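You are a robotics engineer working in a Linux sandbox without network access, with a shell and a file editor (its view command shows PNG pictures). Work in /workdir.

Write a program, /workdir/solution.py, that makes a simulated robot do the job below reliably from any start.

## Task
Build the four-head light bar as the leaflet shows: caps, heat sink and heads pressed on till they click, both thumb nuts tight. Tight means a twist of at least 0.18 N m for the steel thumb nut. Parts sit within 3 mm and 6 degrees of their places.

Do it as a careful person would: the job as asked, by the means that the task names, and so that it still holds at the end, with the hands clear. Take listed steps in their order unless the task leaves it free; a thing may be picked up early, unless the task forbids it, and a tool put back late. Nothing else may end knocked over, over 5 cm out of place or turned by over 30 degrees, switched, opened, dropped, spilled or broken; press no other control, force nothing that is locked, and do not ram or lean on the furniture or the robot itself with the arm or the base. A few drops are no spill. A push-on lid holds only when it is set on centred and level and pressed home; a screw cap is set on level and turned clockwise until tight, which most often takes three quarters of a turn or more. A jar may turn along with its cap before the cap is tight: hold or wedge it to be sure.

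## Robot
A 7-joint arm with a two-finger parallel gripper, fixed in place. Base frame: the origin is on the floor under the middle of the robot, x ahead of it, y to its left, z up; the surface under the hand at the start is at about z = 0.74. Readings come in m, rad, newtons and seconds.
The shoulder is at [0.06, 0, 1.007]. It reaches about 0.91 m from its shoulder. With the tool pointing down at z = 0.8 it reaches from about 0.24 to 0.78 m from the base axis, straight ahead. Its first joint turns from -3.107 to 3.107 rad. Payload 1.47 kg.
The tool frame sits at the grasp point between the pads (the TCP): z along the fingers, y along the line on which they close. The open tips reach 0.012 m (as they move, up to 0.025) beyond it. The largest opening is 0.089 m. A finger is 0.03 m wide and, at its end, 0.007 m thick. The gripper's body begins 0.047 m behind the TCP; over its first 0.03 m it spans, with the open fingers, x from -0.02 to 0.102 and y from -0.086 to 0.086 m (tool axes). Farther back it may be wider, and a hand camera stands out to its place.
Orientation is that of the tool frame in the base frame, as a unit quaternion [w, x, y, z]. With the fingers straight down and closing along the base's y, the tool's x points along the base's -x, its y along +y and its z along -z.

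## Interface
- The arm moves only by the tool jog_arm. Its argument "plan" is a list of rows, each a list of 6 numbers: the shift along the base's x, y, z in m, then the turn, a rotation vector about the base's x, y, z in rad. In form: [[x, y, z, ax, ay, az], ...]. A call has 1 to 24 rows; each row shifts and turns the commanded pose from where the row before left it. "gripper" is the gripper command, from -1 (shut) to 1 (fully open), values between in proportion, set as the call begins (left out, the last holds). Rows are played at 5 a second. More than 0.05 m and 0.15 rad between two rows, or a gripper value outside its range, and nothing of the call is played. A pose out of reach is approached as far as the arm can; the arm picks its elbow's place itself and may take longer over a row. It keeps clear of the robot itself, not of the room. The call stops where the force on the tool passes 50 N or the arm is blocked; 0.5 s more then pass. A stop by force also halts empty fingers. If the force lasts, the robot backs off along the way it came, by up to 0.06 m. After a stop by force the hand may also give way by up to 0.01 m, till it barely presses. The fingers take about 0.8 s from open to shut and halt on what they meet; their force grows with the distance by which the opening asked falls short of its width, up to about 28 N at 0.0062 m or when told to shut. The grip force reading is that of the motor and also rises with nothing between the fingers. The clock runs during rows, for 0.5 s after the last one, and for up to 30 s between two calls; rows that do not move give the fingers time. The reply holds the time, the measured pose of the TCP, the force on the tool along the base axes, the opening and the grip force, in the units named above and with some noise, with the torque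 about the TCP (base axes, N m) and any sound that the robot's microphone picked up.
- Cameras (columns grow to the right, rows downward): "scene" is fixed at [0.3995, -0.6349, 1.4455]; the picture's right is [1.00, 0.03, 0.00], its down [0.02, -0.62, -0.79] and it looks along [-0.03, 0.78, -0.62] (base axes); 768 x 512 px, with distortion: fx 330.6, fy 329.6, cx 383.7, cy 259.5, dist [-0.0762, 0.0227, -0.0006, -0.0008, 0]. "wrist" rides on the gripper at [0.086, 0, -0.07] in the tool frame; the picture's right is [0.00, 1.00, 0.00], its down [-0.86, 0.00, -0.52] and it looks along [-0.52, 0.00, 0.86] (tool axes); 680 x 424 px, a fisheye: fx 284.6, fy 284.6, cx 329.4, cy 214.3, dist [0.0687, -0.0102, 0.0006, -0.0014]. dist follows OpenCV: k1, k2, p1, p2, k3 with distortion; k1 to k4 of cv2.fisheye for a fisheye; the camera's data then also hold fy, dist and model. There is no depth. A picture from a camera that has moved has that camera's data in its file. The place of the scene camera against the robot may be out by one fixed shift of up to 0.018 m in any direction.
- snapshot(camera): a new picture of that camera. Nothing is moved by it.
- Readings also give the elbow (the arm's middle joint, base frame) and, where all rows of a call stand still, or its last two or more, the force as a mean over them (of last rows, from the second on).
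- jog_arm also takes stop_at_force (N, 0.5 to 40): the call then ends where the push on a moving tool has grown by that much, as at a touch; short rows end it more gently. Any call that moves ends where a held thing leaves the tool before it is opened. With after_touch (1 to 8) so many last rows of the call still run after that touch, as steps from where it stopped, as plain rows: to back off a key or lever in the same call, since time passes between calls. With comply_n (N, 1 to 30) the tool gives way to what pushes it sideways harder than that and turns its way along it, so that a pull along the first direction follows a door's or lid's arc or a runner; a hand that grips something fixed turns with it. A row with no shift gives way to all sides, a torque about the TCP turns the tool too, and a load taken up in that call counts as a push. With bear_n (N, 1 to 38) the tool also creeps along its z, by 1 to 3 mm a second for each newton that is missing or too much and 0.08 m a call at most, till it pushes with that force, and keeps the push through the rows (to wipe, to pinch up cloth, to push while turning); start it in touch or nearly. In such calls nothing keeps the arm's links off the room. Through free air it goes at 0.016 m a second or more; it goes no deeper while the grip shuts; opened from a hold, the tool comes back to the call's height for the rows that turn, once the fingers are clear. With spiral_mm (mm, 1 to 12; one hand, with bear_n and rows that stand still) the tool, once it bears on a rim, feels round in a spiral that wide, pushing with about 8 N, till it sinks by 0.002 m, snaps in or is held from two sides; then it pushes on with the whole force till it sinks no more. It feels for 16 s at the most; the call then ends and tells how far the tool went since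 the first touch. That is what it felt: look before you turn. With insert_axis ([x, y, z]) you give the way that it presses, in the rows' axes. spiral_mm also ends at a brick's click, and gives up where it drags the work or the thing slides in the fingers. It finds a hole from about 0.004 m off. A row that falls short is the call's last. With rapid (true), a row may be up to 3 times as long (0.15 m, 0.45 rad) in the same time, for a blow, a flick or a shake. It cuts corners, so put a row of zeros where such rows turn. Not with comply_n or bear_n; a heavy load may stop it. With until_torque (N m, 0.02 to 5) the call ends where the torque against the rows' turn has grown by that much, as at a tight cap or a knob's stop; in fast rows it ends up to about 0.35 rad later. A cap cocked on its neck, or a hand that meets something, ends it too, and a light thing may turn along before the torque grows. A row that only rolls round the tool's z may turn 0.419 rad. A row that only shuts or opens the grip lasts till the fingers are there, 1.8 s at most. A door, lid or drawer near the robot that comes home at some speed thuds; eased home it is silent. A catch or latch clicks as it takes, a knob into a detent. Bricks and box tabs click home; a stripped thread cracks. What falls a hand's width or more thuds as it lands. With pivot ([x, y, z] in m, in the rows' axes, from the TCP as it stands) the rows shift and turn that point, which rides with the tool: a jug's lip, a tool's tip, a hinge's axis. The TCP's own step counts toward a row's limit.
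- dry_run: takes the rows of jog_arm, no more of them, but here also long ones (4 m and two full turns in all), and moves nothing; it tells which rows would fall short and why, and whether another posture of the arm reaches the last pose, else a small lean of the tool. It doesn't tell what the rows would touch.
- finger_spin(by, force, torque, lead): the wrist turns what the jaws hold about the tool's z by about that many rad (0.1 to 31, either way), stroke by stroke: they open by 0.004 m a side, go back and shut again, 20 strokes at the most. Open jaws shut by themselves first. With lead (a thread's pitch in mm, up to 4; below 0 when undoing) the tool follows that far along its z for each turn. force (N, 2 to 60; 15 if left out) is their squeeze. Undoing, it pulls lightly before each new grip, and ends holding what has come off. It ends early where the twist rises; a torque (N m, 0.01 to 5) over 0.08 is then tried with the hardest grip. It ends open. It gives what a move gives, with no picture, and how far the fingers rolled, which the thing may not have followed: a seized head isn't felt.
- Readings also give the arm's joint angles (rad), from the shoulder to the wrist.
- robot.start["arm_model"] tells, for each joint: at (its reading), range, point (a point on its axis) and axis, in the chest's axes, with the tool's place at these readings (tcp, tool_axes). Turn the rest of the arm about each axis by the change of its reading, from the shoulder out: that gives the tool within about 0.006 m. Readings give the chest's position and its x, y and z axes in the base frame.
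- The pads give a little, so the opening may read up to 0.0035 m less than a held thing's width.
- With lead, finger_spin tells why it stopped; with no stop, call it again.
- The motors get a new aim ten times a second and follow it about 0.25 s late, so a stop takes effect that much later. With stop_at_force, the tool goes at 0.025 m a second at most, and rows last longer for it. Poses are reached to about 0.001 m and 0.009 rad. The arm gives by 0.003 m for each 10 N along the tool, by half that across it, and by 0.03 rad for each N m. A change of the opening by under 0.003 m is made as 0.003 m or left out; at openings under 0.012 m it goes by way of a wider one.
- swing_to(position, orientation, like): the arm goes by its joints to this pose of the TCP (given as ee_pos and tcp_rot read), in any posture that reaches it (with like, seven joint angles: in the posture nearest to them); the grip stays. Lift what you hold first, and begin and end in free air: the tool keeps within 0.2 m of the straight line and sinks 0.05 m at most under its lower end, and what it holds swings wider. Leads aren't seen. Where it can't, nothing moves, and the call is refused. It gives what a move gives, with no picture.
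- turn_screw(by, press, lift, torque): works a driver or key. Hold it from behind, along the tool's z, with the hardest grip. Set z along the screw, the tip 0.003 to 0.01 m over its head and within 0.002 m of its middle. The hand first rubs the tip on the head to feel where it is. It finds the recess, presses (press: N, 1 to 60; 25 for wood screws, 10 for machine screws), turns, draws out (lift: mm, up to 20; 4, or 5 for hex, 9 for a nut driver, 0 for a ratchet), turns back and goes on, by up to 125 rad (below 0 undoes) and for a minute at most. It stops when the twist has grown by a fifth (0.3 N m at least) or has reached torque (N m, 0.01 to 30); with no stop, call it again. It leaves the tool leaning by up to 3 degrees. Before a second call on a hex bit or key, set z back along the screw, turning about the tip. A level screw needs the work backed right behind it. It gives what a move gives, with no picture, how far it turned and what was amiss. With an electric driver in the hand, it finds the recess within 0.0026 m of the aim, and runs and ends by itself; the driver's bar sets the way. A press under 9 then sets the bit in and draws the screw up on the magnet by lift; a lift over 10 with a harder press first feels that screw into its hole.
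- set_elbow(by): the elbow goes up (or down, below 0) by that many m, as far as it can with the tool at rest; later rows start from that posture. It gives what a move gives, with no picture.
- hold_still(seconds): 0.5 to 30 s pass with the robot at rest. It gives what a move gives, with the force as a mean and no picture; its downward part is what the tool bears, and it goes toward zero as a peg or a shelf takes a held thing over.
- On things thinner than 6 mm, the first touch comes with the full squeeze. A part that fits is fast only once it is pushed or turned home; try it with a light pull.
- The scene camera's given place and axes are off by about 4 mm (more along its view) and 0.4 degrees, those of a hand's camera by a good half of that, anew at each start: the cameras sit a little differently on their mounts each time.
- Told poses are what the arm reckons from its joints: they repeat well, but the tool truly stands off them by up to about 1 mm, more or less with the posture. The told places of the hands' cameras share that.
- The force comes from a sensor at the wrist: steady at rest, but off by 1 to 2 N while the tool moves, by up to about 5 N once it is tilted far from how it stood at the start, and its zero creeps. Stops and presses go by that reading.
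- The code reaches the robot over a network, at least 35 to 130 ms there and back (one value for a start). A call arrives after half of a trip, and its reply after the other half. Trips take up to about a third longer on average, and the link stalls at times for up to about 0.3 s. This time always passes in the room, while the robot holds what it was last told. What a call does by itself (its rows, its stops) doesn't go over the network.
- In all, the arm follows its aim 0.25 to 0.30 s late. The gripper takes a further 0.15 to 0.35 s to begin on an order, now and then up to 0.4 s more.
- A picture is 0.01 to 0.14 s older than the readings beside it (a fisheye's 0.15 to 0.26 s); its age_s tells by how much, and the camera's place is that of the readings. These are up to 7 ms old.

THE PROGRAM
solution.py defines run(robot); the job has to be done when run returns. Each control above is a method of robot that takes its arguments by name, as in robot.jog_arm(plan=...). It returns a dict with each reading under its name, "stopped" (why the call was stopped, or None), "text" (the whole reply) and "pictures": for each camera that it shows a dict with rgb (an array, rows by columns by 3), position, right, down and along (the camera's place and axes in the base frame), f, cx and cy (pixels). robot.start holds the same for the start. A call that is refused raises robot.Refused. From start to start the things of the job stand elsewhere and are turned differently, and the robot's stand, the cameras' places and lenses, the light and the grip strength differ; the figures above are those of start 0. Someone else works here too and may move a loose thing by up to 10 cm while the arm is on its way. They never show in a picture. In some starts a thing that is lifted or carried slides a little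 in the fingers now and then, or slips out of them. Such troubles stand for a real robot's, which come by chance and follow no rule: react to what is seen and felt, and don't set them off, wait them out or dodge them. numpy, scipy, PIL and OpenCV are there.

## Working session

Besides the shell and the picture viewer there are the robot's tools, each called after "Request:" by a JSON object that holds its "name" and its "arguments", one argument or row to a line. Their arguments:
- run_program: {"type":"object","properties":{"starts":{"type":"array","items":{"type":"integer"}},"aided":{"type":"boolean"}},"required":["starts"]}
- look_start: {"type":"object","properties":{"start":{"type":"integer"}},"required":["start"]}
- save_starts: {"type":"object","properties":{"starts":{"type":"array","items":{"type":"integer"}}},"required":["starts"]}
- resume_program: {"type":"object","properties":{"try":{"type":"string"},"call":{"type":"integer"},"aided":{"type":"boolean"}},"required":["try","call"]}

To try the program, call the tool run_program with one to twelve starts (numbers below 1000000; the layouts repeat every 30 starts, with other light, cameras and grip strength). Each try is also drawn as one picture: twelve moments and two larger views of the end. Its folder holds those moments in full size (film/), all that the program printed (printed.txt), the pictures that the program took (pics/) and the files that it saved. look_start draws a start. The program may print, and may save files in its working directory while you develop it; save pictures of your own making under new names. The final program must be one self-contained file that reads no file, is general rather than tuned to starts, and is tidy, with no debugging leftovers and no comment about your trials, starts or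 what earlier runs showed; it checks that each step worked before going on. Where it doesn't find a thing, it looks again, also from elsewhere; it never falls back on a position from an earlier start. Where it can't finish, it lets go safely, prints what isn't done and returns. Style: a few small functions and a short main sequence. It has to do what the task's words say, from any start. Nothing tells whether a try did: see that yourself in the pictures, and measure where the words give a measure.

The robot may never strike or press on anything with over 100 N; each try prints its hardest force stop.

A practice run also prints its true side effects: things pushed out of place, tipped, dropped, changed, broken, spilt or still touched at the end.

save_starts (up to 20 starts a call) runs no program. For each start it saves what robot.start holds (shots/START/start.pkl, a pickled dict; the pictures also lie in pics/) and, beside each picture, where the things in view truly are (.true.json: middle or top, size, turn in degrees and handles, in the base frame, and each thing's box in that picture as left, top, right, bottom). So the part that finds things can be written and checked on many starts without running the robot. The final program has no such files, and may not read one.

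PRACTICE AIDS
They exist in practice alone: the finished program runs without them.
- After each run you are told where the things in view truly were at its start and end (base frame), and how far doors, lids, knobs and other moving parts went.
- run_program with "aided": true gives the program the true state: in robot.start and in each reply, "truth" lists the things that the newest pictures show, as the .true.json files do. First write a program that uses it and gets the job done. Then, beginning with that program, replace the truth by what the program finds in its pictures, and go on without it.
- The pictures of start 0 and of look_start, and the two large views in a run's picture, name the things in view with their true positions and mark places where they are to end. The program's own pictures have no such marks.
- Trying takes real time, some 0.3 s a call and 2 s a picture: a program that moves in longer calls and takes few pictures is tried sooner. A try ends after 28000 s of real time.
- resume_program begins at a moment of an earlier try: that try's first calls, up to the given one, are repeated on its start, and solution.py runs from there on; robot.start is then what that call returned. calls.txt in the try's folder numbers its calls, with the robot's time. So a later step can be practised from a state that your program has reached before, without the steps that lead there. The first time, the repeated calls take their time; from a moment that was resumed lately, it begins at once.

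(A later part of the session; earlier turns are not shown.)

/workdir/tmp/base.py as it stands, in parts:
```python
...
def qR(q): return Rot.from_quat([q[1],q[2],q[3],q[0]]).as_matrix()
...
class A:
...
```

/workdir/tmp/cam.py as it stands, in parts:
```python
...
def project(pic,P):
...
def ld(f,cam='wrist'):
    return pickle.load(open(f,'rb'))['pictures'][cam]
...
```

```bash
cd /workdir; head -52 runs/006_start0/printed.txt | cut -c1-190
```

```text
go 5.6 [0.5799, 0.14, 0.92] [0.001, 0.997, 0.072, -0.001] [0.838, 0.33, -0.644, 1.831, 0.225, 1.058, -0.037] [0.0, 0.1, 0.1] [-0.03, -0.01, -0.01] 0.0889 0.0
zero 6.4 [0.5794, 0.1402, 0.9197] [0.0, 0.997, 0.074, -0.001] [0.838, 0.328, -0.642, 1.833, 0.223, 1.056, -0.04] [0.1, 0.0, 0.0] [0.0, 0.01, -0.01] 0.0889 0.1
zero 7.2 [0.5794, 0.1402, 0.9197] [0.0, 0.997, 0.074, -0.001] [0.838, 0.328, -0.642, 1.833, 0.223, 1.056, -0.04] [0.0, 0.1, 0.0] [-0.02, 0.01, -0.01] 0.0889 0.1
zero 8.1 [0.5794, 0.1402, 0.9197] [0.0, 0.997, 0.074, -0.001] [0.838, 0.328, -0.642, 1.833, 0.223, 1.056, -0.04] [-0.1, 0.0, 0.1] [0.0, -0.01, -0.01] 0.0889 0.1
zero 8.9 [0.5794, 0.1402, 0.9197] [0.0, 0.997, 0.074, -0.001] [0.838, 0.328, -0.642, 1.833, 0.223, 1.056, -0.04] [-0.1, 0.1, 0.2] [-0.03, -0.02, -0.01] 0.0889 0.1
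zero 9.8 [0.5794, 0.1402, 0.9197] [0.0, 0.997, 0.074, -0.001] [0.838, 0.328, -0.642, 1.833, 0.223, 1.056, -0.04] [-0.2, 0.3, 0.1] [-0.05, -0.03, -0.01] 0.0889 0.0
x+.2 10.6 [0.5794, 0.1402, 0.9197] [0.0, 0.997, 0.074, -0.001] [0.838, 0.328, -0.642, 1.833, 0.223, 1.056, -0.04] [-0.1, 0.1, 0.3] [-0.02, -0.02, -0.01] 0.0889 0.2
x+.2 11.4 [0.5794, 0.1402, 0.9197] [0.0, 0.997, 0.074, -0.001] [0.838, 0.328, -0.642, 1.833, 0.223, 1.056, -0.04] [0.0, 0.2, 0.0] [-0.04, 0.01, -0.01] 0.0889 0.0
x+.2 12.2 [0.5807, 0.1404, 0.9199] [0.0, 0.997, 0.074, -0.001] [0.834, 0.333, -0.642, 1.829, 0.225, 1.056, -0.042] [-0.2, -0.1, -0.1] [0.01, -0.03, 0.0] 0.0889 0.0
x+.2 13.0 [0.5806, 0.1403, 0.9199] [0.0, 0.997, 0.074, -0.001] [0.834, 0.332, -0.642, 1.829, 0.225, 1.056, -0.042] [-0.2, 0.1, 0.1] [0.0, -0.03, -0.01] 0.0889 0.1
x+.2 13.8 [0.5806, 0.1403, 0.9199] [0.0, 0.997, 0.074, -0.001] [0.834, 0.332, -0.642, 1.829, 0.225, 1.056, -0.042] [0.1, 0.0, 0.0] [0.01, 0.01, -0.01] 0.0889 0.1
x+.2 14.6 [0.5806, 0.1403, 0.9199] [0.0, 0.997, 0.074, -0.001] [0.834, 0.332, -0.642, 1.829, 0.225, 1.056, -0.042] [-0.2, 0.2, 0.5] [-0.03, -0.03, 0.0] 0.0889 0.1
x+.2 15.4 [0.5806, 0.1403, 0.9199] [0.0, 0.997, 0.074, -0.001] [0.834, 0.332, -0.642, 1.829, 0.225, 1.056, -0.042] [0.4, 0.3, -0.3] [-0.03, 0.05, 0.0] 0.0889 0.1
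x+.2 16.3 [0.5813, 0.1403, 0.9195] [0.0, 0.997, 0.074, -0.001] [0.833, 0.337, -0.641, 1.824, 0.229, 1.058, -0.044] [0.2, 0.2, 0.0] [-0.03, 0.02, 0.0] 0.0889 0.1
x+.2 17.1 [0.5813, 0.1402, 0.9196] [0.0, 0.997, 0.074, -0.001] [0.833, 0.335, -0.641, 1.824, 0.227, 1.058, -0.044] [-0.2, -0.3, 0.0] [0.04, -0.03, 0.0] 0.0889 0.0
x+.2 17.9 [0.5813, 0.1402, 0.9196] [0.0, 0.997, 0.074, -0.001] [0.833, 0.337, -0.641, 1.824, 0.227, 1.058, -0.044] [0.2, 0.0, 0.0] [-0.01, 0.03, 0.0] 0.0889 0.0
y+.5 18.7 [0.5814, 0.1414, 0.9197] [0.0, 0.997, 0.074, -0.001] [0.834, 0.337, -0.641, 1.824, 0.229, 1.059, -0.042] [0.0, 0.1, 0.0] [-0.01, 0.0, 0.0] 0.0889 0.0
y+.5 19.5 [0.5815, 0.141, 0.9198] [0.0, 0.997, 0.074, -0.001] [0.833, 0.337, -0.641, 1.822, 0.229, 1.059, -0.042] [-0.2, 0.0, 0.0] [0.01, -0.03, 0.0] 0.0889 0.1
y+.5 20.3 [0.5815, 0.1422, 0.9199] [0.0, 0.997, 0.074, -0.001] [0.834, 0.337, -0.639, 1.822, 0.229, 1.059, -0.04] [0.4, -0.1, 0.0] [0.0, 0.05, -0.01] 0.0889 0.0
y+.5 21.2 [0.5815, 0.142, 0.9199] [0.0, 0.997, 0.074, -0.001] [0.834, 0.337, -0.639, 1.822, 0.229, 1.059, -0.04] [0.0, 0.3, 0.1] [-0.04, 0.0, -0.01] 0.0889 0.1
y+.5 22.0 [0.5815, 0.1431, 0.9199] [0.0, 0.997, 0.074, -0.001] [0.834, 0.339, -0.639, 1.82, 0.229, 1.059, -0.038] [0.4, -0.1, 0.1] [0.01, 0.06, -0.01] 0.0889 0.0
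y+.5 22.9 [0.5815, 0.1429, 0.9199] [0.0, 0.997, 0.074, -0.001] [0.834, 0.339, -0.639, 1.82, 0.229, 1.059, -0.038] [0.0, -0.1, 0.1] [0.02, 0.0, -0.01] 0.0889 0.0
z-3 23.7 [0.5813, 0.1428, 0.9168] [0.0, 0.997, 0.074, -0.002] [0.833, 0.342, -0.637, 1.826, 0.23, 1.052, -0.04] [-0.1, -0.1, 0.0] [0.02, -0.01, 0.0] 0.0889 0.1
z-3 24.5 [0.5814, 0.1428, 0.9137] [0.0, 0.997, 0.074, -0.002] [0.833, 0.346, -0.634, 1.829, 0.234, 1.045, -0.042] [-0.2, 0.0, -0.1] [0.02, -0.03, -0.01] 0.0889 0.1
z-3 25.3 [0.5814, 0.1431, 0.9108] [0.0, 0.997, 0.074, -0.001] [0.831, 0.349, -0.632, 1.833, 0.237, 1.037, -0.044] [0.1, -0.1, -0.1] [0.02, 0.01, -0.01] 0.0889 0.1
z-3 26.1 [0.5817, 0.1432, 0.9076] [0.0, 0.997, 0.074, -0.002] [0.829, 0.354, -0.63, 1.838, 0.239, 1.03, -0.045] [0.0, -0.3, 0.3] [0.05, 0.0, -0.01] 0.0889 0.1
z-3 26.9 [0.5816, 0.1433, 0.9047] [0.0, 0.997, 0.074, -0.002] [0.827, 0.358, -0.628, 1.841, 0.243, 1.023, -0.047] [0.1, 0.2, -0.2] [-0.03, 0.01, -0.01] 0.0889 0.0
z-3 27.7 [0.582, 0.1431, 0.9012] [0.0, 0.997, 0.074, -0.002] [0.826, 0.361, -0.627, 1.845, 0.246, 1.016, -0.049] [0.3, 0.1, -0.2] [-0.01, 0.05, 0.0] 0.0889 0.0
z+8 sf 28.7 [0.5818, 0.1432, 0.9103] [0.0, 0.997, 0.074, -0.001] [0.827, 0.349, -0.628, 1.834, 0.236, 1.035, -0.044] [-0.1, 0.1, 0.2] [-0.02, -0.01, -0.01] 0.0889 0.0
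z+8 sf 29.8 [0.5819, 0.1431, 0.9184] [0.0, 0.997, 0.074, -0.001] [0.827, 0.339, -0.63, 1.822, 0.227, 1.054, -0.037] [0.0, 0.0, -0.1] [-0.01, 0.0, -0.01] 0.0889 0.1
z+8 sf 30.9 [0.5815, 0.143, 0.926] [0.0, 0.997, 0.074, -0.001] [0.829, 0.33, -0.632, 1.812, 0.218, 1.073, -0.031] [0.0, -0.1, 0.0] [0.03, 0.0, -0.02] 0.0889 0.1
z+8 sf 31.9 [0.5818, 0.1433, 0.9337] [0.0, 0.997, 0.074, -0.001] [0.829, 0.319, -0.634, 1.799, 0.211, 1.093, -0.026] [0.1, -0.2, -0.1] [0.03, 0.01, -0.01] 0.0889 0.1
rz 32.7 [0.5818, 0.1433, 0.9337] [0.0, 0.997, 0.074, -0.001] [0.829, 0.321, -0.634, 1.798, 0.211, 1.094, -0.026] [-0.2, -0.2, -0.2] [0.04, -0.04, -0.01] 0.0889 0.0
rz 33.5 [0.5818, 0.1433, 0.9337] [0.0, 0.997, 0.074, -0.001] [0.829, 0.321, -0.634, 1.798, 0.211, 1.093, -0.026] [0.2, 0.1, -0.1] [-0.01, 0.02, -0.01] 0.0889 0.1
rz 34.3 [0.5818, 0.1434, 0.9337] [0.0, 0.997, 0.074, -0.001] [0.829, 0.321, -0.634, 1.798, 0.211, 1.093, -0.026] [0.1, -0.1, -0.1] [0.01, 0.01, -0.01] 0.0889 0.0
rz 35.1 [0.5818, 0.1434, 0.9337] [0.0, 0.997, 0.078, -0.001] [0.827, 0.321, -0.632, 1.798, 0.211, 1.093, -0.035] [0.3, -0.4, -0.1] [0.06, 0.05, -0.01] 0.0889 0.1
rz 36.0 [0.5818, 0.1434, 0.9337] [0.0, 0.997, 0.078, -0.001] [0.827, 0.321, -0.632, 1.798, 0.211, 1.093, -0.035] [0.0, -0.2, 0.0] [0.04, 0.01, -0.01] 0.0889 0.1
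hold 38.5 [0.5818, 0.1433, 0.9337] [0.0, 0.997, 0.078, -0.001] [0.827, 0.321, -0.632, 1.798, 0.211, 1.093, -0.035] [0.3, 0.0, 0.2] [0.01, 0.04, -0.01] 0.0889 0.0
time_s: 38.5
ee_pos: [0.5818, 0.1433, 0.9337]
tcp_rot: [0.0, 0.997, 0.078, -0.001]
force: [0.3, 0.0, 0.2]
mean force: [0.19, -0.08, -0.07]
moment: [0.01, 0.04, -0.01]
finger_gap: 0.0889
grasp_force: 0.0
joint angles: [0.827, 0.321, -0.632, 1.798, 0.211, 1.093, -0.035]
elbow: [0.173, 0.0771, 1.272]
chest position: [0.0001, 0.0001, 1.0071]
chest axes: [[1.0, 0.0, 0.0], [0.0, 1.0, 0.0], [0.0, 0.0, 1.0]]
g0.5 40.0 [0.5818, 0.1434, 0.9337] [0.0, 0.997, 0.078, -0.001] [0.827, 0.321, -0.632, 1.798, 0.211, 1.093, -0.035] [0.3, 0.0, -0.1] [0.01, 0.04, -0.01] 0.067 0.1
g0 41.4 [0.5818, 0.1434, 0.9337] [0.0, 0.997, 0.078, -0.001] [0.827, 0.321, -0.632, 1.798, 0.211, 1.093, -0.035] [0.3, -0.1, -0.2] [0.01, 0.04, -0.01] 0.0439 0.0
```

```bash
cd /workdir; sed -n 53,62p runs/006_start0/printed.txt | cut -c1-190; cd tmp; python3 -c "
from cam import *
ims=[]
for k in (9,10,11,12):
    p=ld(f'../runs/006_start0/s{k}.pkl','scene'); r=pickle.load(open(f'../runs/006_start0/r{k}.pkl','rb'))
    from base import qR
    R=qR(r['tcp_rot']); 
    a,b=np.meshgrid(np.arange(-400,400)*0.0003,np.arange(-450,150)*0.0003)
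    P=np.array(r['ee_pos'])+a[...,None]*R[:,1]+b[...,None]*R[:,2]
    m=project(p,P).astype(np.float32)
    im=cv2.remap(p['rgb'][:,:,::-1],m[...,0],m[...,1],cv2.INTER_CUBIC)
    im=(255*(im/255.)**0.6).astype(np.uint8)
    for i in range(-12,13): cv2.line(im,(int(400+i*33.33),0),(int(400+i*33.33),600),(0,0,255) if i%5==0 else (90,90,160),1)
    for i in range(-13,5): cv2.line(im,(0,int(450+i*33.33)),(800,int(450+i*33.33)),(0,0,255) if i%5==0 else (90,90,160),1)
    ims.append(im)
ims[3]=cv2.resize(ld('../runs/006_start0/s12.pkl','scene')['rgb'][:,:,::-1],(800,600))
cv2.imwrite('l.png',np.vstack([np.hstack(ims[:2]),np.hstack(ims[2:])]))
"
```

```text
g-0.5 42.6 [0.5818, 0.1433, 0.9337] [0.0, 0.997, 0.078, -0.001] [0.827, 0.321, -0.632, 1.798, 0.211, 1.093, -0.035] [0.3, 0.0, 0.0] [0.01, 0.04, -0.01] 0.022 0.0
g-0.6 44.0 [0.5818, 0.1433, 0.9337] [0.0, 0.997, 0.078, -0.001] [0.827, 0.321, -0.632, 1.798, 0.211, 1.093, -0.035] [0.0, -0.3, 0.0] [0.05, 0.0, -0.01] 0.018 0.1
g-0.64 45.4 [0.5818, 0.1433, 0.9337] [0.0, 0.997, 0.078, -0.001] [0.827, 0.321, -0.632, 1.798, 0.211, 1.093, -0.035] [0.3, -0.1, 0.0] [0.02, 0.04, -0.01] 0.0148 0.0
g-0.8 46.6 [0.5818, 0.1433, 0.9337] [0.0, 0.997, 0.078, -0.001] [0.827, 0.321, -0.632, 1.798, 0.211, 1.093, -0.035] [0.1, -0.1, -0.2] [0.01, 0.02, -0.01] 0.0079 0.0
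g-1 47.8 [0.5818, 0.1433, 0.9337] [0.0, 0.997, 0.078, -0.001] [0.827, 0.321, -0.632, 1.798, 0.211, 1.093, -0.035] [0.5, -0.3, -0.2] [0.05, 0.07, -0.02] 0.0 21.7
g1 49.6 [0.5818, 0.1433, 0.9337] [0.0, 0.997, 0.078, -0.001] [0.827, 0.321, -0.632, 1.798, 0.211, 1.093, -0.035] [0.4, -0.3, -0.1] [0.04, 0.06, -0.02] 0.0889 0.1
v0 53.8 [0.5844, 0.2997, 0.9011] [0.002, 1.0, 0.003, 0.0] [0.946, 0.574, -0.552, 1.532, 0.316, 1.127, 0.323] [0.2, -0.3, -0.2] [0.03, 0.03, -0.01] 0.0889 0.0
v1 57.9 [0.5852, 0.1509, 0.8995] [-0.002, 1.0, 0.0, 0.0] [0.857, 0.387, -0.656, 1.829, 0.278, 1.016, 0.089] [0.0, -0.3, 0.0] [0.04, 0.01, -0.01] 0.0889 0.0
v2 60.6 [0.5848, -0.0001, 0.8996] [0.003, 1.0, 0.001, 0.0] [0.654, 0.323, -0.714, 1.922, 0.244, 0.986, -0.173] [-0.1, -0.1, 0.1] [0.02, -0.01, -0.02] 0.0889 0.0
v3 64.8 [0.5846, 0.2995, 0.8998] [0.0, 0.708, 0.706, -0.001] [0.771, 0.534, -0.323, 1.538, 0.18, 1.103, -1.161] [-0.1, 0.1, 0.1] [-0.02, -0.03, -0.02] 0.0889 0.1
```

View /workdir/tmp/l.png

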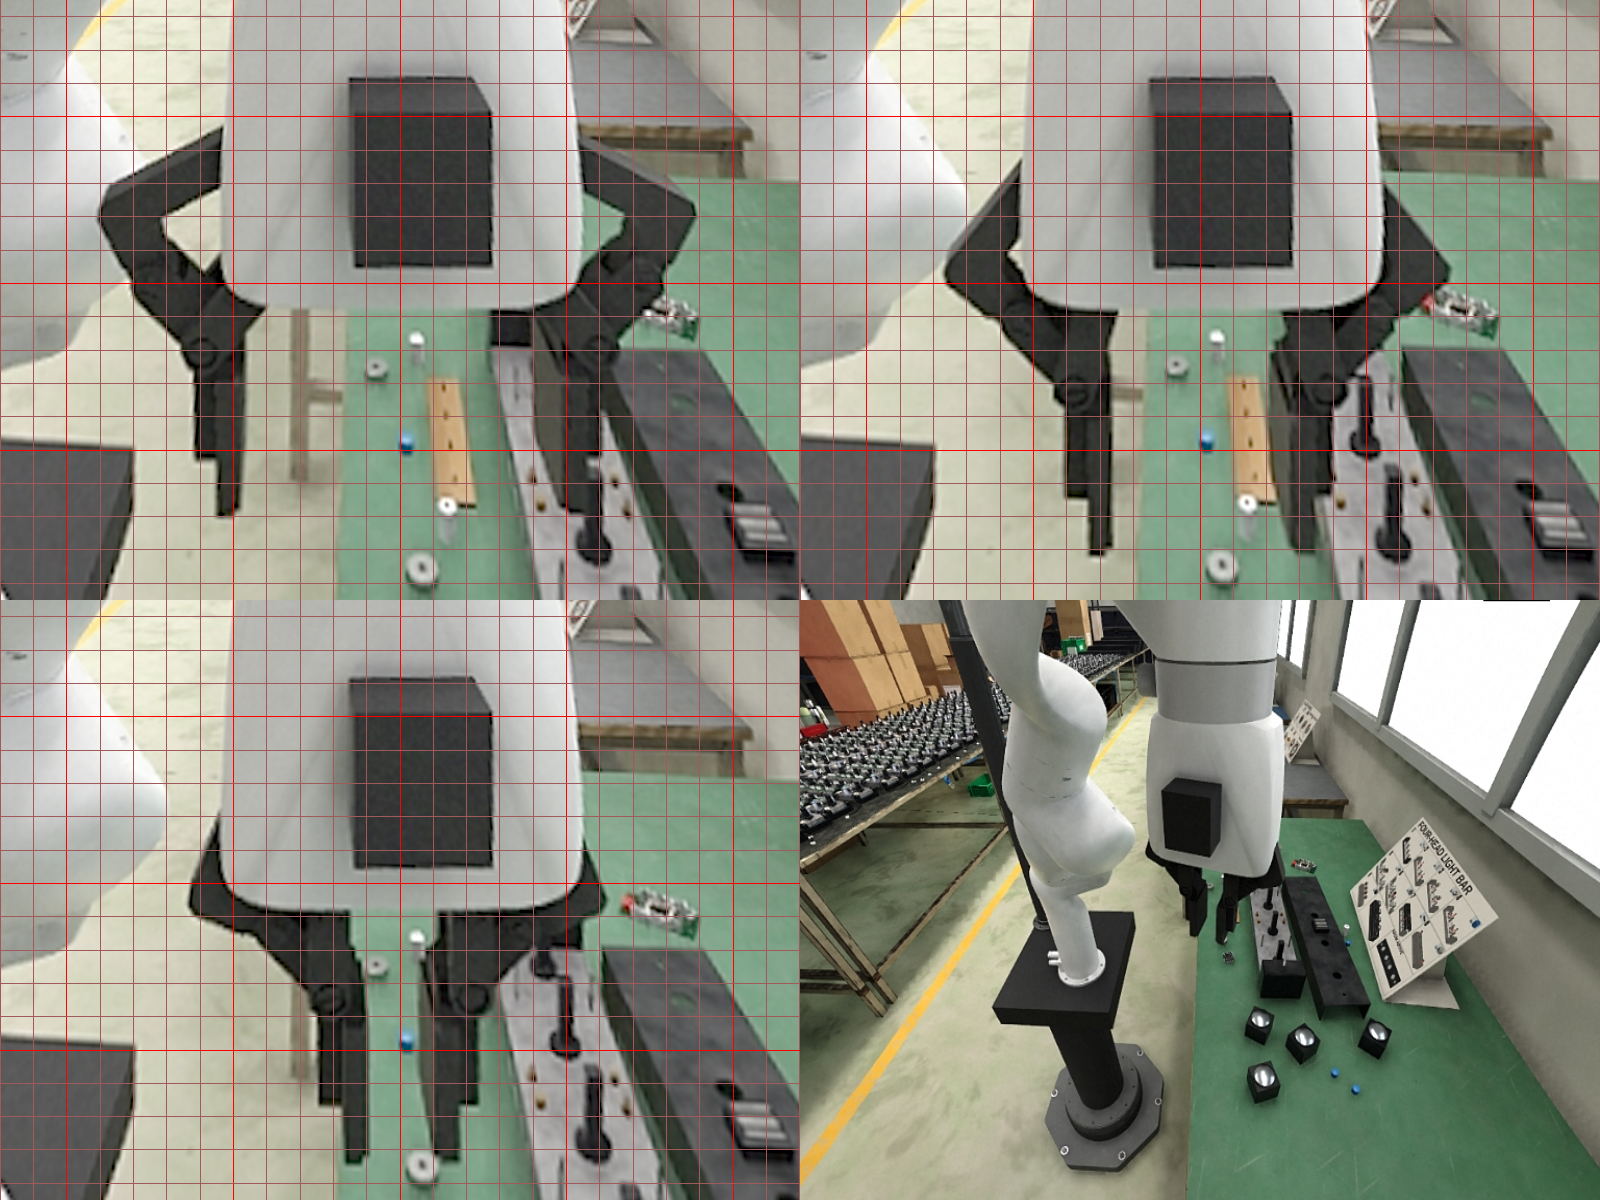

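```bash
mkdir -p /workdir/src; cd /workdir/src; cat > a_geom.py <<'E'
import itertools
import math
from dataclasses import dataclass, field

import cv2
import numpy as np
from scipy import ndimage
from scipy.optimize import least_squares
from scipy.spatial.transform import Rotation

MM = 0.001
UP = np.array([0.0, 0.0, 1.0])
FINGERS_DOWN = np.diag([-1.0, 1.0, -1.0, 1.0])


class Trouble(Exception):
    """A step did not work out."""


# ---------------------------------------------------------------- geometry

def pose(xyz=(0, 0, 0), turn=(0, 0, 0)):
    """A 4x4 pose from a place and a rotation vector."""
    T = np.eye(4)
    T[:3, :3] = cv2.Rodrigues(np.array(turn, float))[0]
    T[:3, 3] = xyz
    return T


def upright(xyz, yaw):
    return pose(xyz, (0, 0, yaw))


def shifted(T, shift):
    return pose(shift) @ T


def inverse(T):
    return np.linalg.inv(T)


def apply(T, points):
    return np.asarray(points) @ T[:3, :3].T + T[:3, 3]


def yaw_of(T):
    return math.atan2(T[1, 0], T[0, 0])


def lean_of(T):
    return math.acos(min(1.0, abs(T[2, 2])))


def turn_between(A, B):
    return Rotation.from_matrix(B[:3, :3] @ A[:3, :3].T).as_rotvec()


def wrap(angle, period=2 * math.pi):
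    return (angle + period / 2) % period - period / 2


def norm(v):
    return float(np.linalg.norm(v))


def prism(corners, z0, z1):
    """The vertices, in m, of an upright convex prism that is given in mm."""
    return MM * np.array([(x, y, z) for z in sorted({z0, z1}) for x, y in corners], float)


def cylinder(diameter, z0, z1, x=0.0, y=0.0, sides=32):
    angles = np.arange(sides) * 2 * math.pi / sides
    return prism(diameter / 2 * np.c_[np.cos(angles), np.sin(angles)] + (x, y), z0, z1)


def box(length, width, z0, z1, x=0.0, y=0.0, bevel=0.0):
    a, b = length / 2, width / 2
    corners = {(sx * (a - dx) + x, sy * (b - dy) + y)
               for sx in (-1, 1) for sy in (-1, 1) for dx, dy in ((bevel, 0), (0, bevel))}
    return prism(sorted(corners), z0, z1)


E
cat > b_view.py <<'E'
# ---------------------------------------------------------------- pictures

class View:
    """A picture from the wrist's fisheye camera, with the pose that it was taken from."""

    def __init__(self, picture, mount=np.eye(4), in_front=()):
        self.told = np.eye(4)
        self.told[:3] = np.c_[picture["right"], picture["down"], picture["along"],
                              picture["position"]]
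        self.focal = np.array([picture["f"], picture["fy"]])
        self.middle = np.array([picture["cx"], picture["cy"]])
        self.dist = picture["dist"]
        self.rgb = picture["rgb"]
        self.size = np.array(self.rgb.shape[1::-1])
        self.channels = {}
        self.remount(mount)
        self.free = self.lit_area() & ~self.mask_of(in_front, grow=4)

    def remount(self, mount):
        self.pose = self.told @ mount
        self.eye = self.pose[:3, 3]

    def lit_area(self):
        u, v = np.meshgrid(*[np.arange(n) for n in self.size])
        inside = (np.minimum(u, v) > 2) & (u < self.size[0] - 3) & (v < self.size[1] - 3)
        return inside & (np.hypot(u - self.size[0] / 2, v - self.size[1] / 2) < 0.46 * self.size[0])

    def stretch(self, angle):
        k, a2 = self.dist, angle * angle
        return 1 + a2 * (k[0] + a2 * (k[1] + a2 * (k[2] + a2 * k[3])))

    def project(self, points):
        local = (points - self.eye) @ self.pose[:3, :3]
        off = np.hypot(local[..., 0], local[..., 1]) + 1e-12
        angle = np.minimum(np.arctan2(off, local[..., 2]), 1.6)
        return local[..., :2] * (angle * self.stretch(angle) / off)[..., None] * self.focal + self.middle

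    def rays(self, pixels):
        flat = (np.asarray(pixels, float) - self.middle) / self.focal
        angle = off = np.linalg.norm(flat, axis=-1, keepdims=True) + 1e-12
        for _ in range(10):
            angle = off / self.stretch(angle)
        return np.concatenate([flat / off * np.sin(angle), np.cos(angle)], -1) @ self.pose[:3, :3].T

    def at_height(self, pixels, z):
        rays = self.rays(pixels)
        return self.eye + rays * ((z - self.eye[2]) / rays[..., 2:])

    def channel(self, name):
        if name not in self.channels:
            r, g, b = cv2.split(cv2.GaussianBlur(self.rgb.astype(np.float32), (0, 0), 0.7))
            self.channels.update(bright=(r + g + b) / 3, dark=-(r + g + b) / 3, blue=b - r,
                                 brass=r - b, red=r - g, grey=(r + b) / 2 - g)
        return self.channels[name]

    def sample(self, image, pixels):
        return ndimage.map_coordinates(image, [pixels[..., 1], pixels[..., 0]], order=1,
                                       output=np.float32)

    def sees(self, pixels):
        return self.sample(self.free.view(np.uint8), pixels) > 0.99

    def outline(self, solid, step=2.0):
        """Points on a convex solid's silhouette, their pixels and outward directions there."""
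        rel = solid - self.eye
        axes = FINGERS_DOWN[:3, :3] if rel[:, 2].max() < -0.02 else self.pose[:3, :3]
        local = rel @ axes
        flat = (local[:, :2] / np.maximum(local[:, 2:], 1e-3)).astype(np.float32)
        ring = solid[cv2.convexHull(flat, returnPoints=False)[:, 0]]
        ring = np.vstack([ring, ring[:1]])
        run = np.r_[0, np.cumsum(np.linalg.norm(np.diff(self.project(ring), axis=0), axis=1))]
        marks = np.linspace(0, run[-1], int(np.clip(run[-1] / step, 12, 300)), endpoint=False)
        points = np.stack([np.interp(marks, run, ring[:, i]) for i in range(3)], 1)
        pixels = self.project(points)
        along = np.roll(pixels, -1, 0) - np.roll(pixels, 1, 0)
        outward = along[:, ::-1] * (1, -1) / (np.linalg.norm(along, axis=1, keepdims=True) + 1e-9)
        return points, pixels, outward

    def paint(self, outlines, grow=0):
        mask = np.zeros(self.size[::-1], np.uint8)
        for pixels in outlines:
            cv2.fillPoly(mask, [np.round(pixels * 8).astype(np.int32)], 1, shift=3)
        if grow:
            mask = cv2.dilate(mask, np.ones((2 * grow + 1,) * 2, np.uint8))
        return mask > 0

    def mask_of(self, solids, grow=0):
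        return self.paint([self.outline(solid)[1] for solid in solids], grow)


@dataclass
class Patch:
    """Convex solids whose common outline is stronger in one colour channel than what surrounds it."""
    channel: str
    solids: list
    hidden_by: list = field(default_factory=list)


@dataclass
class Edges:
    """Points of a model's outline, in its frame, with the pixels at which a picture shows them."""
    view: View
    points: np.ndarray
    pixels: np.ndarray
    outward: np.ndarray
    strength: np.ndarray
    bloom: np.ndarray

    def misses(self, T, bloom=0.0):
        shown = self.view.project(apply(T, self.points))
        return ((shown - self.pixels) * self.outward).sum(1) + bloom * self.bloom


def strongest_step(view, image, pixels, outward, reach):
    """Where the image falls most steeply along each outward direction, and how clearly."""
    steps = np.arange(-reach - 1, reach + 1.01, 0.5)
    values = view.sample(image, pixels[:, None] + steps[:, None] * outward[:, None])
    fall = values[:, :-2] - values[:, 2:]
    steps = steps[1:-1]
    best = (fall * np.exp(-0.5 * (steps / reach) ** 2))[:, 1:-1].argmax(1) + 1
    before, peak, after = (fall[np.arange(len(best)), best + i] for i in (-1, 0, 1))
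    bend = np.minimum(before - 2 * peak + after, -1e-3)
    offset = steps[best] + 0.5 * np.clip(0.5 * (before - after) / bend, -2, 2)
    return pixels + offset[:, None] * outward, np.clip((peak - 3) / 9, 0, 1)


def find_edges(view, patches, T, reach, hidden_by=()):
    rows = []
    hidden = ~view.free | view.mask_of(hidden_by, grow=3)
    for patch in patches:
        outlines = [view.outline(apply(T, solid)) for solid in patch.solids]
        points, pixels, outward = (np.concatenate(part) for part in zip(*outlines))
        closed = hidden | view.mask_of([apply(T, s) for s in patch.hidden_by], grow=2)
        covered = closed | view.paint([o[1] for o in outlines])
        keep = view.sample((~closed).view(np.uint8), pixels) > 0.99
        keep &= view.sample((~covered).view(np.uint8), pixels + 2.5 * outward) > 0.5
        found, strength = strongest_step(view, view.channel(patch.channel), pixels[keep],
                                         outward[keep], reach)
        bloom = {"bright": 1.0, "dark": -1.0}.get(patch.channel, 0.0)
        rows.append((apply(inverse(T), points[keep]), found, outward[keep], strength,
                     np.full(len(found), bloom)))
    return Edges(view, *(np.concatenate(part) for part in zip(*rows)))


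def solve(misses, weights, spread, scale):
    """Robust least squares for small corrections, each expected within its spread of zero."""
    x = np.zeros(len(spread))
    base = misses(x)
    slopes = np.stack([(misses(1e-3 * s * e) - base) / 1e-3
                       for s, e in zip(spread, np.eye(len(x)))], 1)
    for _ in range(8):
        weight = weights / (1 + ((base + slopes @ x) / scale) ** 2) ** 2
        x = np.linalg.solve(slopes.T * weight @ slopes + np.eye(len(x)), -slopes.T * weight @ base)
    return x * spread


E
cd ../tmp; cat > lib.py <<'E'
import glob, pickle, json, sys, os
for _f in sorted(glob.glob('/workdir/src/[a-y]_*.py')): exec(compile(open(_f).read(),_f,'exec'))
def ld(f,cam='wrist'): return pickle.load(open(f,'rb'))['pictures'][cam]
NOM=np.eye(4); _a=np.array([-0.5172,0,0.8558]); NOM[:3]=np.c_[[0,1,0],np.cross(_a,[0,1,0]),_a,[0.086,0,-0.07]]
def draw(view,edges,T,zoom=3,crop=None,gamma=0.7):
    im=(255*(view.rgb[:,:,::-1]/255.)**gamma).astype(np.uint8)
    im=cv2.resize(im,None,fx=zoom,fy=zoom,interpolation=cv2.INTER_CUBIC)
    px=view.project(apply(T,edges.points)); m=edges.misses(T)
    for p,s,e in zip(px,edges.strength,m):
        cv2.circle(im,tuple(np.round(((p+0.5)*zoom-0.5)*8).astype(int)),8,(0,255,0) if s>0.3 and abs(e)<1 else (0,0,255),-1,shift=3)
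    if crop is not None:
        c=((px.mean(0) if len(px) else np.array([340,212]))*zoom).astype(int); im=cv2.getRectSubPix(im,(crop,crop),(float(c[0]),float(c[1])))
    return im
def grid(ims,n):
    ims=list(ims)
    while len(ims)%n: ims.append(np.zeros_like(ims[0]))
    return np.vstack([np.hstack(ims[i:i+n]) for i in range(0,len(ims),n)])
E
cat > dims.py <<'E'
from lib import *
def fingers(g=89):
    tip=12+math.sqrt(55**2-(g/2-9)**2)-42
    o=[]
    for s in (-1,1):
        o+=[box(32,14,tip-42,tip,y=s*(g/2+6)),box(32,44,tip-65,tip-40,y=s*(g/2+20))]
    return o+[box(60,110,-60,-45)]
pics=[ld(f'../runs/005_start0/v{i}.pkl') for i in range(21)]+[ld(f'../runs/006_start0/v{i}.pkl') for i in range(6)]
views=[]
for p in pics:
    v=View(p); tool=v.told@inverse(NOM)
    views.append(View(p,in_front=[apply(tool,s) for s in fingers()]))
D=dict(p1=52,p2=156,foot=26,footh=4,post=13,posth=100,plate=35,blk0=188,blk1=235,blkw=100,blkh=83,su=15,sv=37,sd=6.5,sh=6,tu=208,td=6,th=98,pw=100,stu=104,stv=37,std=3)
def model(D):
    posts=[box(D['post'],D['post'],D['plate'],D['posth'],x=u,bevel=1) for u in (-D['p2'],-D['p1'],D['p1'],D['p2'])]
    feet=[cylinder(D['foot'],D['plate'],D['plate']+D['footh'],x=u) for u in (-D['p2'],-D['p1'],D['p1'],D['p2'])]
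    blocks=[box(D['blk1']-D['blk0'],D['blkw'],0,D['blkh'],x=s*(D['blk1']+D['blk0'])/2,bevel=1.5) for s in (-1,1)]
    so=[cylinder(D['sd'],D['plate'],D['plate']+D['sh'],a*D['su'],b*D['sv'],16) for a in (-1,1) for b in (-1,1)]
    th=[cylinder(D['td'],D['blkh'],D['th'],a*D['tu'],0,16) for a in (-1,1)]
    st=[cylinder(D['std'],D['plate'],D['plate']+25,a*D['stu'],b*D['stv'],16) for a in (-1,1) for b in (-1,1)]
    return [('dark',posts+feet+blocks,[]),('brass',so,posts+blocks),('bright',th,[]),('dark',st,posts+blocks)]
keys=[k for k in D if k not in('pw',)]
bar=np.array([0.585,0.151,0.74,-math.pi/2-0.006]); mount=np.zeros(6); off=np.zeros((len(views),6)); bl=np.zeros(4)
def flat(D): return [s for _,S,_ in model(D) for s in S]
for it,reach in enumerate([8,6,4,3,2,2,2]):
    obs=[]
    M=model(D); T=upright(bar[:3],bar[3])
    for i,v in enumerate(views):
        v.remount(pose(mount[:3],mount[3:]))
        Ti=pose(off[i,:3])@T@pose((0,0,0),off[i,3:]); k=0
        for c,(ch,S,H) in enumerate(M):
            for j,s in enumerate(S):
                e=find_edges(v,[Patch(ch,[s],[x for x in S if x is not s]+H)],Ti,reach)
                if len(e.points):
                    # barycentric: nearest vertex pair
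                    n=len(s); I,J=np.triu_indices(n,1); A=s[I];B=s[J]-A
                    t=np.clip(((e.points[:,None]-A)*B).sum(-1)/(B*B).sum(-1),0,1)
                    d=np.linalg.norm(A+t[...,None]*B-e.points[:,None],axis=-1); b=d.argmin(1)
                    obs.append((i,k,c,I[b],J[b],t[np.arange(len(b)),b],e))
                k+=1
    W=np.concatenate([o[-1].strength for o in obs])
    nk=len(keys)
    def mis(x):
        D2=dict(D); D2.update({k:D[k]+x[n] for n,k in enumerate(keys)}); F=flat(D2)
        b=bar+x[nk:nk+4]; m=mount+x[nk+4:nk+10]; b2=bl+x[nk+10:nk+14]; o=off+x[nk+14:].reshape(-1,6)
        T=upright(b[:3],b[3]); Mo=pose(m[:3],m[3:]); Ts=[]
        for i,v in enumerate(views): v.remount(Mo); Ts.append(pose(o[i,:3])@T@pose((0,0,0),o[i,3:]))
        r=[]
        for i,k,c,I,J,t,e in obs:
            e.points=F[k][I]*(1-t[:,None])+F[k][J]*t[:,None]; r.append(e.misses(Ts[i])+b2[c])
        return np.r_[np.concatenate(r),o[:,:3].ravel()/0.0004*1.0,o[:,3:].ravel()/0.001]
    x=solve(mis,np.r_[W,np.ones(off.size)],np.r_[[3]*nk,.005,.005,1e-5,.01,[.003]*3,[.005]*3,[.5]*4,[.002,.002,.002,.004,.004,.004]*len(views)],max(0.7,reach/3))
    r=mis(x)[:len(W)]
    D.update({k:D[k]+x[n] for n,k in enumerate(keys)}); bar+=x[nk:nk+4]; mount+=x[nk+4:nk+10]; bl+=x[nk+10:nk+14]; off+=x[nk+14:].reshape(-1,6)
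    print(it,len(r),np.median(abs(r[W>.5])),bar.round(4),(mount*1e3).round(2),bl.round(2))
print({k:round(float(v),2) for k,v in D.items()}); print((off*1e3).round(2))
pickle.dump((D,bar,mount,off),open('dims.pkl','wb'))
ims=[]
for i in (1,9,15,22):
    v=views[i]; Ti=pose(off[i,:3])@upright(bar[:3],bar[3])@pose((0,0,0),off[i,3:])
    ims.append(draw(v,find_edges(v,[Patch(*m) for m in model(D)],Ti,2),Ti,1.5))
cv2.imwrite('l.png',grid(ims,2))
E
time python3 dims.py
```

```text
0 15922 0.33367919470421037 [ 0.5853  0.1506  0.74   -1.5712] [-0.9   0.05 -0.27 -0.17  1.75 -3.02] [-0.47 -2.02 -0.81 -0.07]
1 16780 0.28860288236251536 [ 0.5854  0.1507  0.74   -1.5713] [-0.85 -0.53  0.59 -0.82  1.62 -2.92] [-0.26 -2.49 -0.92 -0.17]
2 17045 0.2527649543036597 [ 0.5854  0.1507  0.74   -1.5712] [-0.89 -0.78  1.07 -0.7   1.86 -2.96] [-0.15 -2.61 -0.88 -0.15]
3 17057 0.2424012287175952 [ 0.5854  0.1507  0.74   -1.5713] [-0.93 -0.71  1.12 -0.27  2.08 -2.92] [-0.12 -2.61 -0.77 -0.14]
4 17096 0.22813789600237833 [ 0.5854  0.1507  0.74   -1.5714] [-1.01 -0.66  1.19  0.15  2.27 -2.68] [-0.09 -2.33 -0.36 -0.14]
5 17035 0.2327349023521505 [ 0.5854  0.1507  0.74   -1.5715] [-1.02 -0.68  1.29  0.23  2.35 -2.56] [-0.07 -2.19 -0.17 -0.15]
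6 16990 0.23760247607448803 [ 0.5854  0.1507  0.74   -1.5716] [-1.01 -0.66  1.33  0.38  2.32 -2.48] [-0.05 -2.13 -0.03 -0.16]
{'p1': 51.74, 'p2': 155.29, 'foot': 29.14, 'footh': 5.56, 'post': 13.16, 'posth': 100.53, 'plate': 36.26, 'blk0': 190.46, 'blk1': 234.54, 'blkw': 100.43, 'blkh': 81.08, 'su': 15.92, 'sv': 36.18, 'sd': 9.2, 'sh': 8.93, 'tu': 207.73, 'td': 5.39, 'th': 97.76, 'pw': 100.0, 'stu': 103.46, 'stv': 36.96, 'std': 3.7}
[[-0.17  0.17 -0.34 -0.04  1.72  0.58]
 [-0.07 -0.22 -0.36  0.15 -0.03  0.05]
 [ 0.02 -0.12  0.   -0.04  1.78  0.32]
 [ 0.01  0.2   0.04 -0.03  3.94  1.89]
 [ 0.46 -0.41  0.02  0.29 -0.01 -0.18]
 [ 0.19 -0.16  0.04 -0.01  2.41  2.37]
 [ 0.    0.11 -0.06 -0.    5.11  1.68]
 [-0.01 -0.    0.14  0.03  2.39  1.01]
 [ 0.08 -0.04 -0.07  0.06  0.58 -0.17]
 [ 0.03  0.7  -0.44 -0.12  1.75 -0.87]
 [-2.25  0.06  0.25  0.    2.14 -0.45]
 [-1.63  0.06  0.06  4.65  0.23 -1.14]
 [-1.78  0.25  0.23  2.16  2.55  0.15]
 [-1.75  0.26  0.57  2.53  3.69  0.17]
 [-1.7   0.07  0.87  2.78  0.11 -0.03]
 [ 1.8  -0.3   0.45  5.84 -1.17  0.59]
 [-0.3  -0.23  0.11  0.16  0.05 -0.4 ]
 [-0.48  0.55 -0.05 -0.07  4.37 -0.67]
 [-0.05  0.06  0.05 -0.22  2.49 -0.36]
 [-0.21 -0.03  0.39 -0.26  3.61 -0.09]
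 [ 0.12  0.28 -0.27 -0.17  2.42  0.12]
 [-0.01 -0.1  -0.33  0.    0.18  0.03]
 [ 0.12  0.08  0.03  2.04  0.02  0.37]
 [ 0.15 -0.18 -0.21 -0.06  0.57  0.33]
 [-0.25 -0.    0.33  0.01  0.05 -0.13]
 [ 0.02 -0.09 -0.1  -0.04  0.18 -0.41]
 [-0.04 -0.37 -0.24 -3.02  0.14  0.06]]
real	1m24.813s
user	1m27.053s
sys	0m2.098s
```

View /workdir/tmp/l.png

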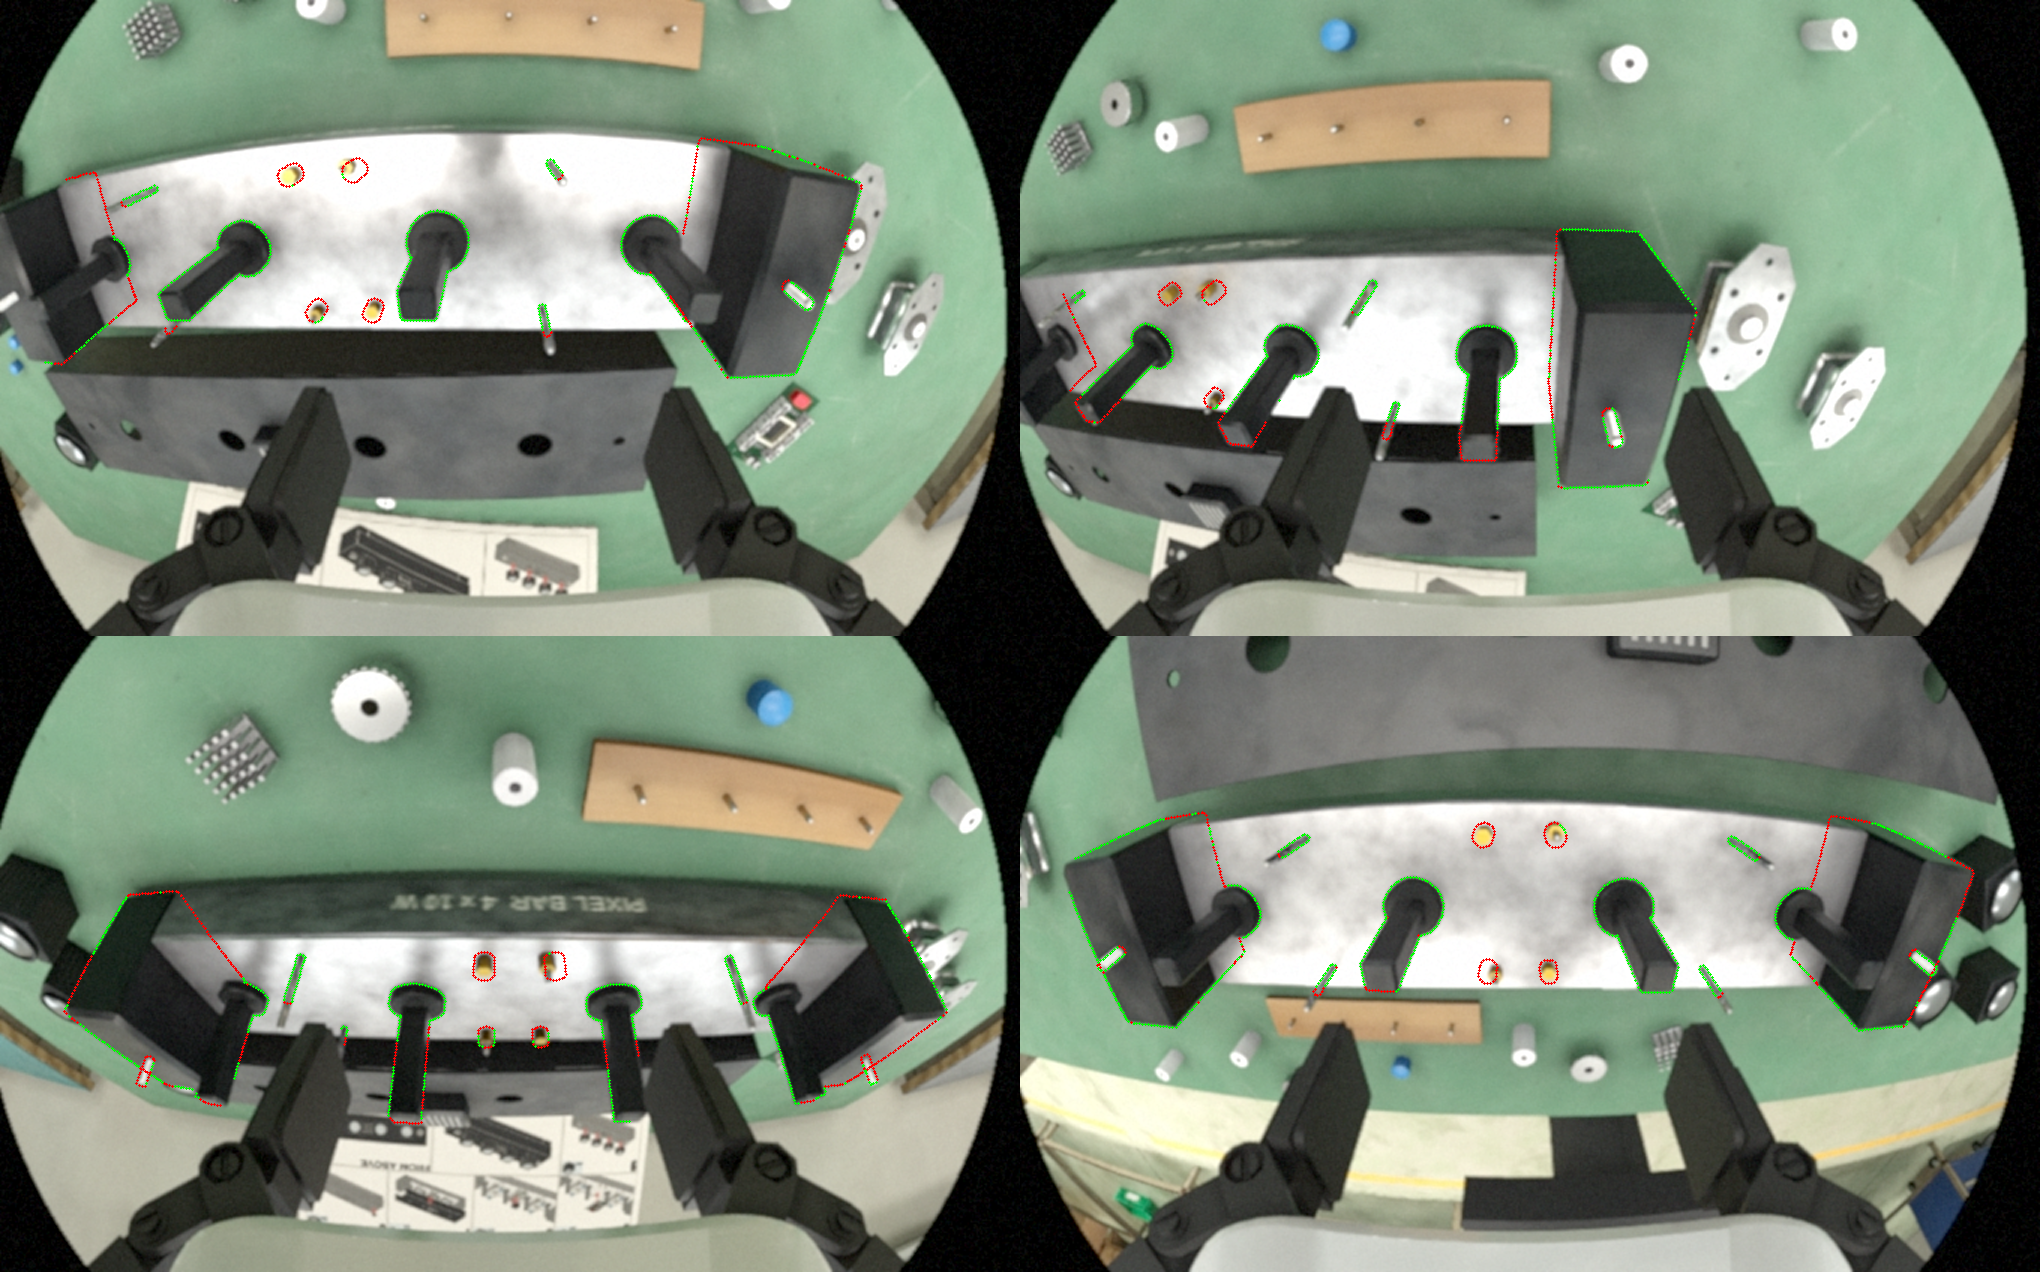

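```bash
cd /workdir/tmp; python3 - <<'E'
s=open('dims.py').read()
s=s.replace("D=dict(p1=52,p2=156,foot=26,footh=4,post=13,posth=100,plate=35,blk0=188,blk1=235,blkw=100,blkh=83,su=15,sv=37,sd=6.5,sh=6,tu=208,td=6,th=98,pw=100,stu=104,stv=37,std=3)",
"D=dict(p1=51.8,p2=155.3,foot=29,footh=5.5,post=13,posth=100,plate=36,blk0=190,blk1=235,blkw=100,blkh=81,su=16,su2=12,su3=16,sv=36.5,sv2=36.5,sv3=36.5,sd=6.5,sh=8,tu=208,td=5.5,th=98,pw=100,stu=103.5,stv=37,std=3.7)")
s=s.replace("D['blkw'],0,D['blkh']","D['blkw'],D['plate'],D['blkh']")
s=s.replace("so=[cylinder(D['sd'],D['plate'],D['plate']+D['sh'],a*D['su'],b*D['sv'],16) for a in (-1,1) for b in (-1,1)]",
"so=[cylinder(D['sd'],D['plate'],D['plate']+D['sh'],a,b,16) for a,b in ((-D['su'],D['sv']),(D['su'],-D['sv']),(-D['su2'],-D['sv2']),(D['su3'],D['sv3']))]\n    low=[box(D['blk1']-D['blk0'],D['blkw'],0,D['blkh'],x=s*(D['blk1']+D['blk0'])/2,bevel=1.5) for s in (-1,1)]")
s=s.replace("('dark',st,posts+blocks)]","('dark',st,posts+blocks),('dark',low,blocks+[box(380,100,0,D['plate'])])]")
s=s.replace("bl=np.zeros(4)","bl=np.zeros(4)").replace("+b2[c])","+b2[c%4])")
s=s.replace("o[:,:3].ravel()/0.0004*1.0,o[:,3:].ravel()/0.001]","o[:,:3].ravel()/0.0004*0.02,o[:,3:].ravel()/0.001*0.02]").replace("np.ones(off.size)","np.ones(off.size)*2500*3")
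s=s.replace("[8,6,4,3,2,2,2]","[8,6,4,3,2,2]").replace("print((off*1e3).round(2))","print((off*1e3).round(1)[::2])")
open('dims.py','w').write(s)
E
python3 dims.py
```

```text
0 17166 0.2555372194654296 [ 0.5854  0.1507  0.74   -1.5714] [-0.74  0.92 -1.61  0.37  1.23 -3.21] [-0.17 -2.24 -0.95 -0.05]
1 17578 0.2387371289634643 [ 0.5854  0.1507  0.74   -1.5713] [-0.72  0.99 -1.75  0.2   1.2  -3.21] [-0.07 -2.63 -1.05 -0.04]
2 17764 0.2384670386384722 [ 0.5854  0.1507  0.74   -1.5714] [-0.71  1.14 -1.99  0.27  1.14 -3.22] [-0.05 -2.69 -1.1  -0.04]
3 17802 0.23818698584199555 [ 0.5854  0.1507  0.74   -1.5714] [-0.7   1.24 -2.13  0.39  1.09 -3.26] [-0.05 -2.73 -0.96 -0.02]
4 17809 0.20842824359800655 [ 0.5854  0.1507  0.74   -1.5714] [-0.7   1.31 -2.2   0.52  1.1  -3.3 ] [-0.09 -2.34 -0.66 -0.04]
5 17771 0.2121180422777478 [ 0.5854  0.1507  0.74   -1.5714] [-0.7   1.31 -2.21  0.52  1.09 -3.3 ] [-0.08 -2.19 -0.3  -0.03]
{'p1': 51.82, 'p2': 155.43, 'foot': 29.15, 'footh': 5.76, 'post': 13.18, 'posth': 104.41, 'plate': 39.96, 'blk0': 190.39, 'blk1': 234.63, 'blkw': 100.62, 'blkh': 84.94, 'su': 16.0, 'su2': 11.96, 'su3': 16.09, 'sv': 36.08, 'sv2': 37.93, 'sv3': 38.55, 'sd': 9.58, 'sh': 8.83, 'tu': 207.9, 'td': 5.78, 'th': 101.6, 'pw': 100.0, 'stu': 103.61, 'stv': 37.01, 'std': 3.51}
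[[-0.2 -0.   0.   0.1  0.1  0.3]
 [-0.  -0.2  0.1  0.1  0.1 -0. ]
 [ 0.3 -0.3  0.1  0.   0.1 -0.1]
 [ 0.1  0.1 -0.2 -0.   0.9  0.1]
 [ 0.1 -0.1  0.   0.   0.1  0.1]
 [-0.1 -0.   0.1  0.1  0.2 -0.1]
 [ 0.   0.3 -0.   0.1  0.4  0.1]
 [-0.   0.2  0.2  0.1 -0.1  0.1]
 [-0.3 -0.2  0.1  0.1 -0.1 -0.2]
 [ 0.  -0.  -0.  -0.1  0.3 -0.3]
 [ 0.   0.1 -0.1  0.   0.2 -0.1]
 [ 0.   0.1  0.1 -0.1  0.8  0.2]
 [-0.1  0.1  0.3 -0.   0.1 -0.3]
 [ 0.1 -0.1 -0.1 -0.2  0.2  0.2]]
```

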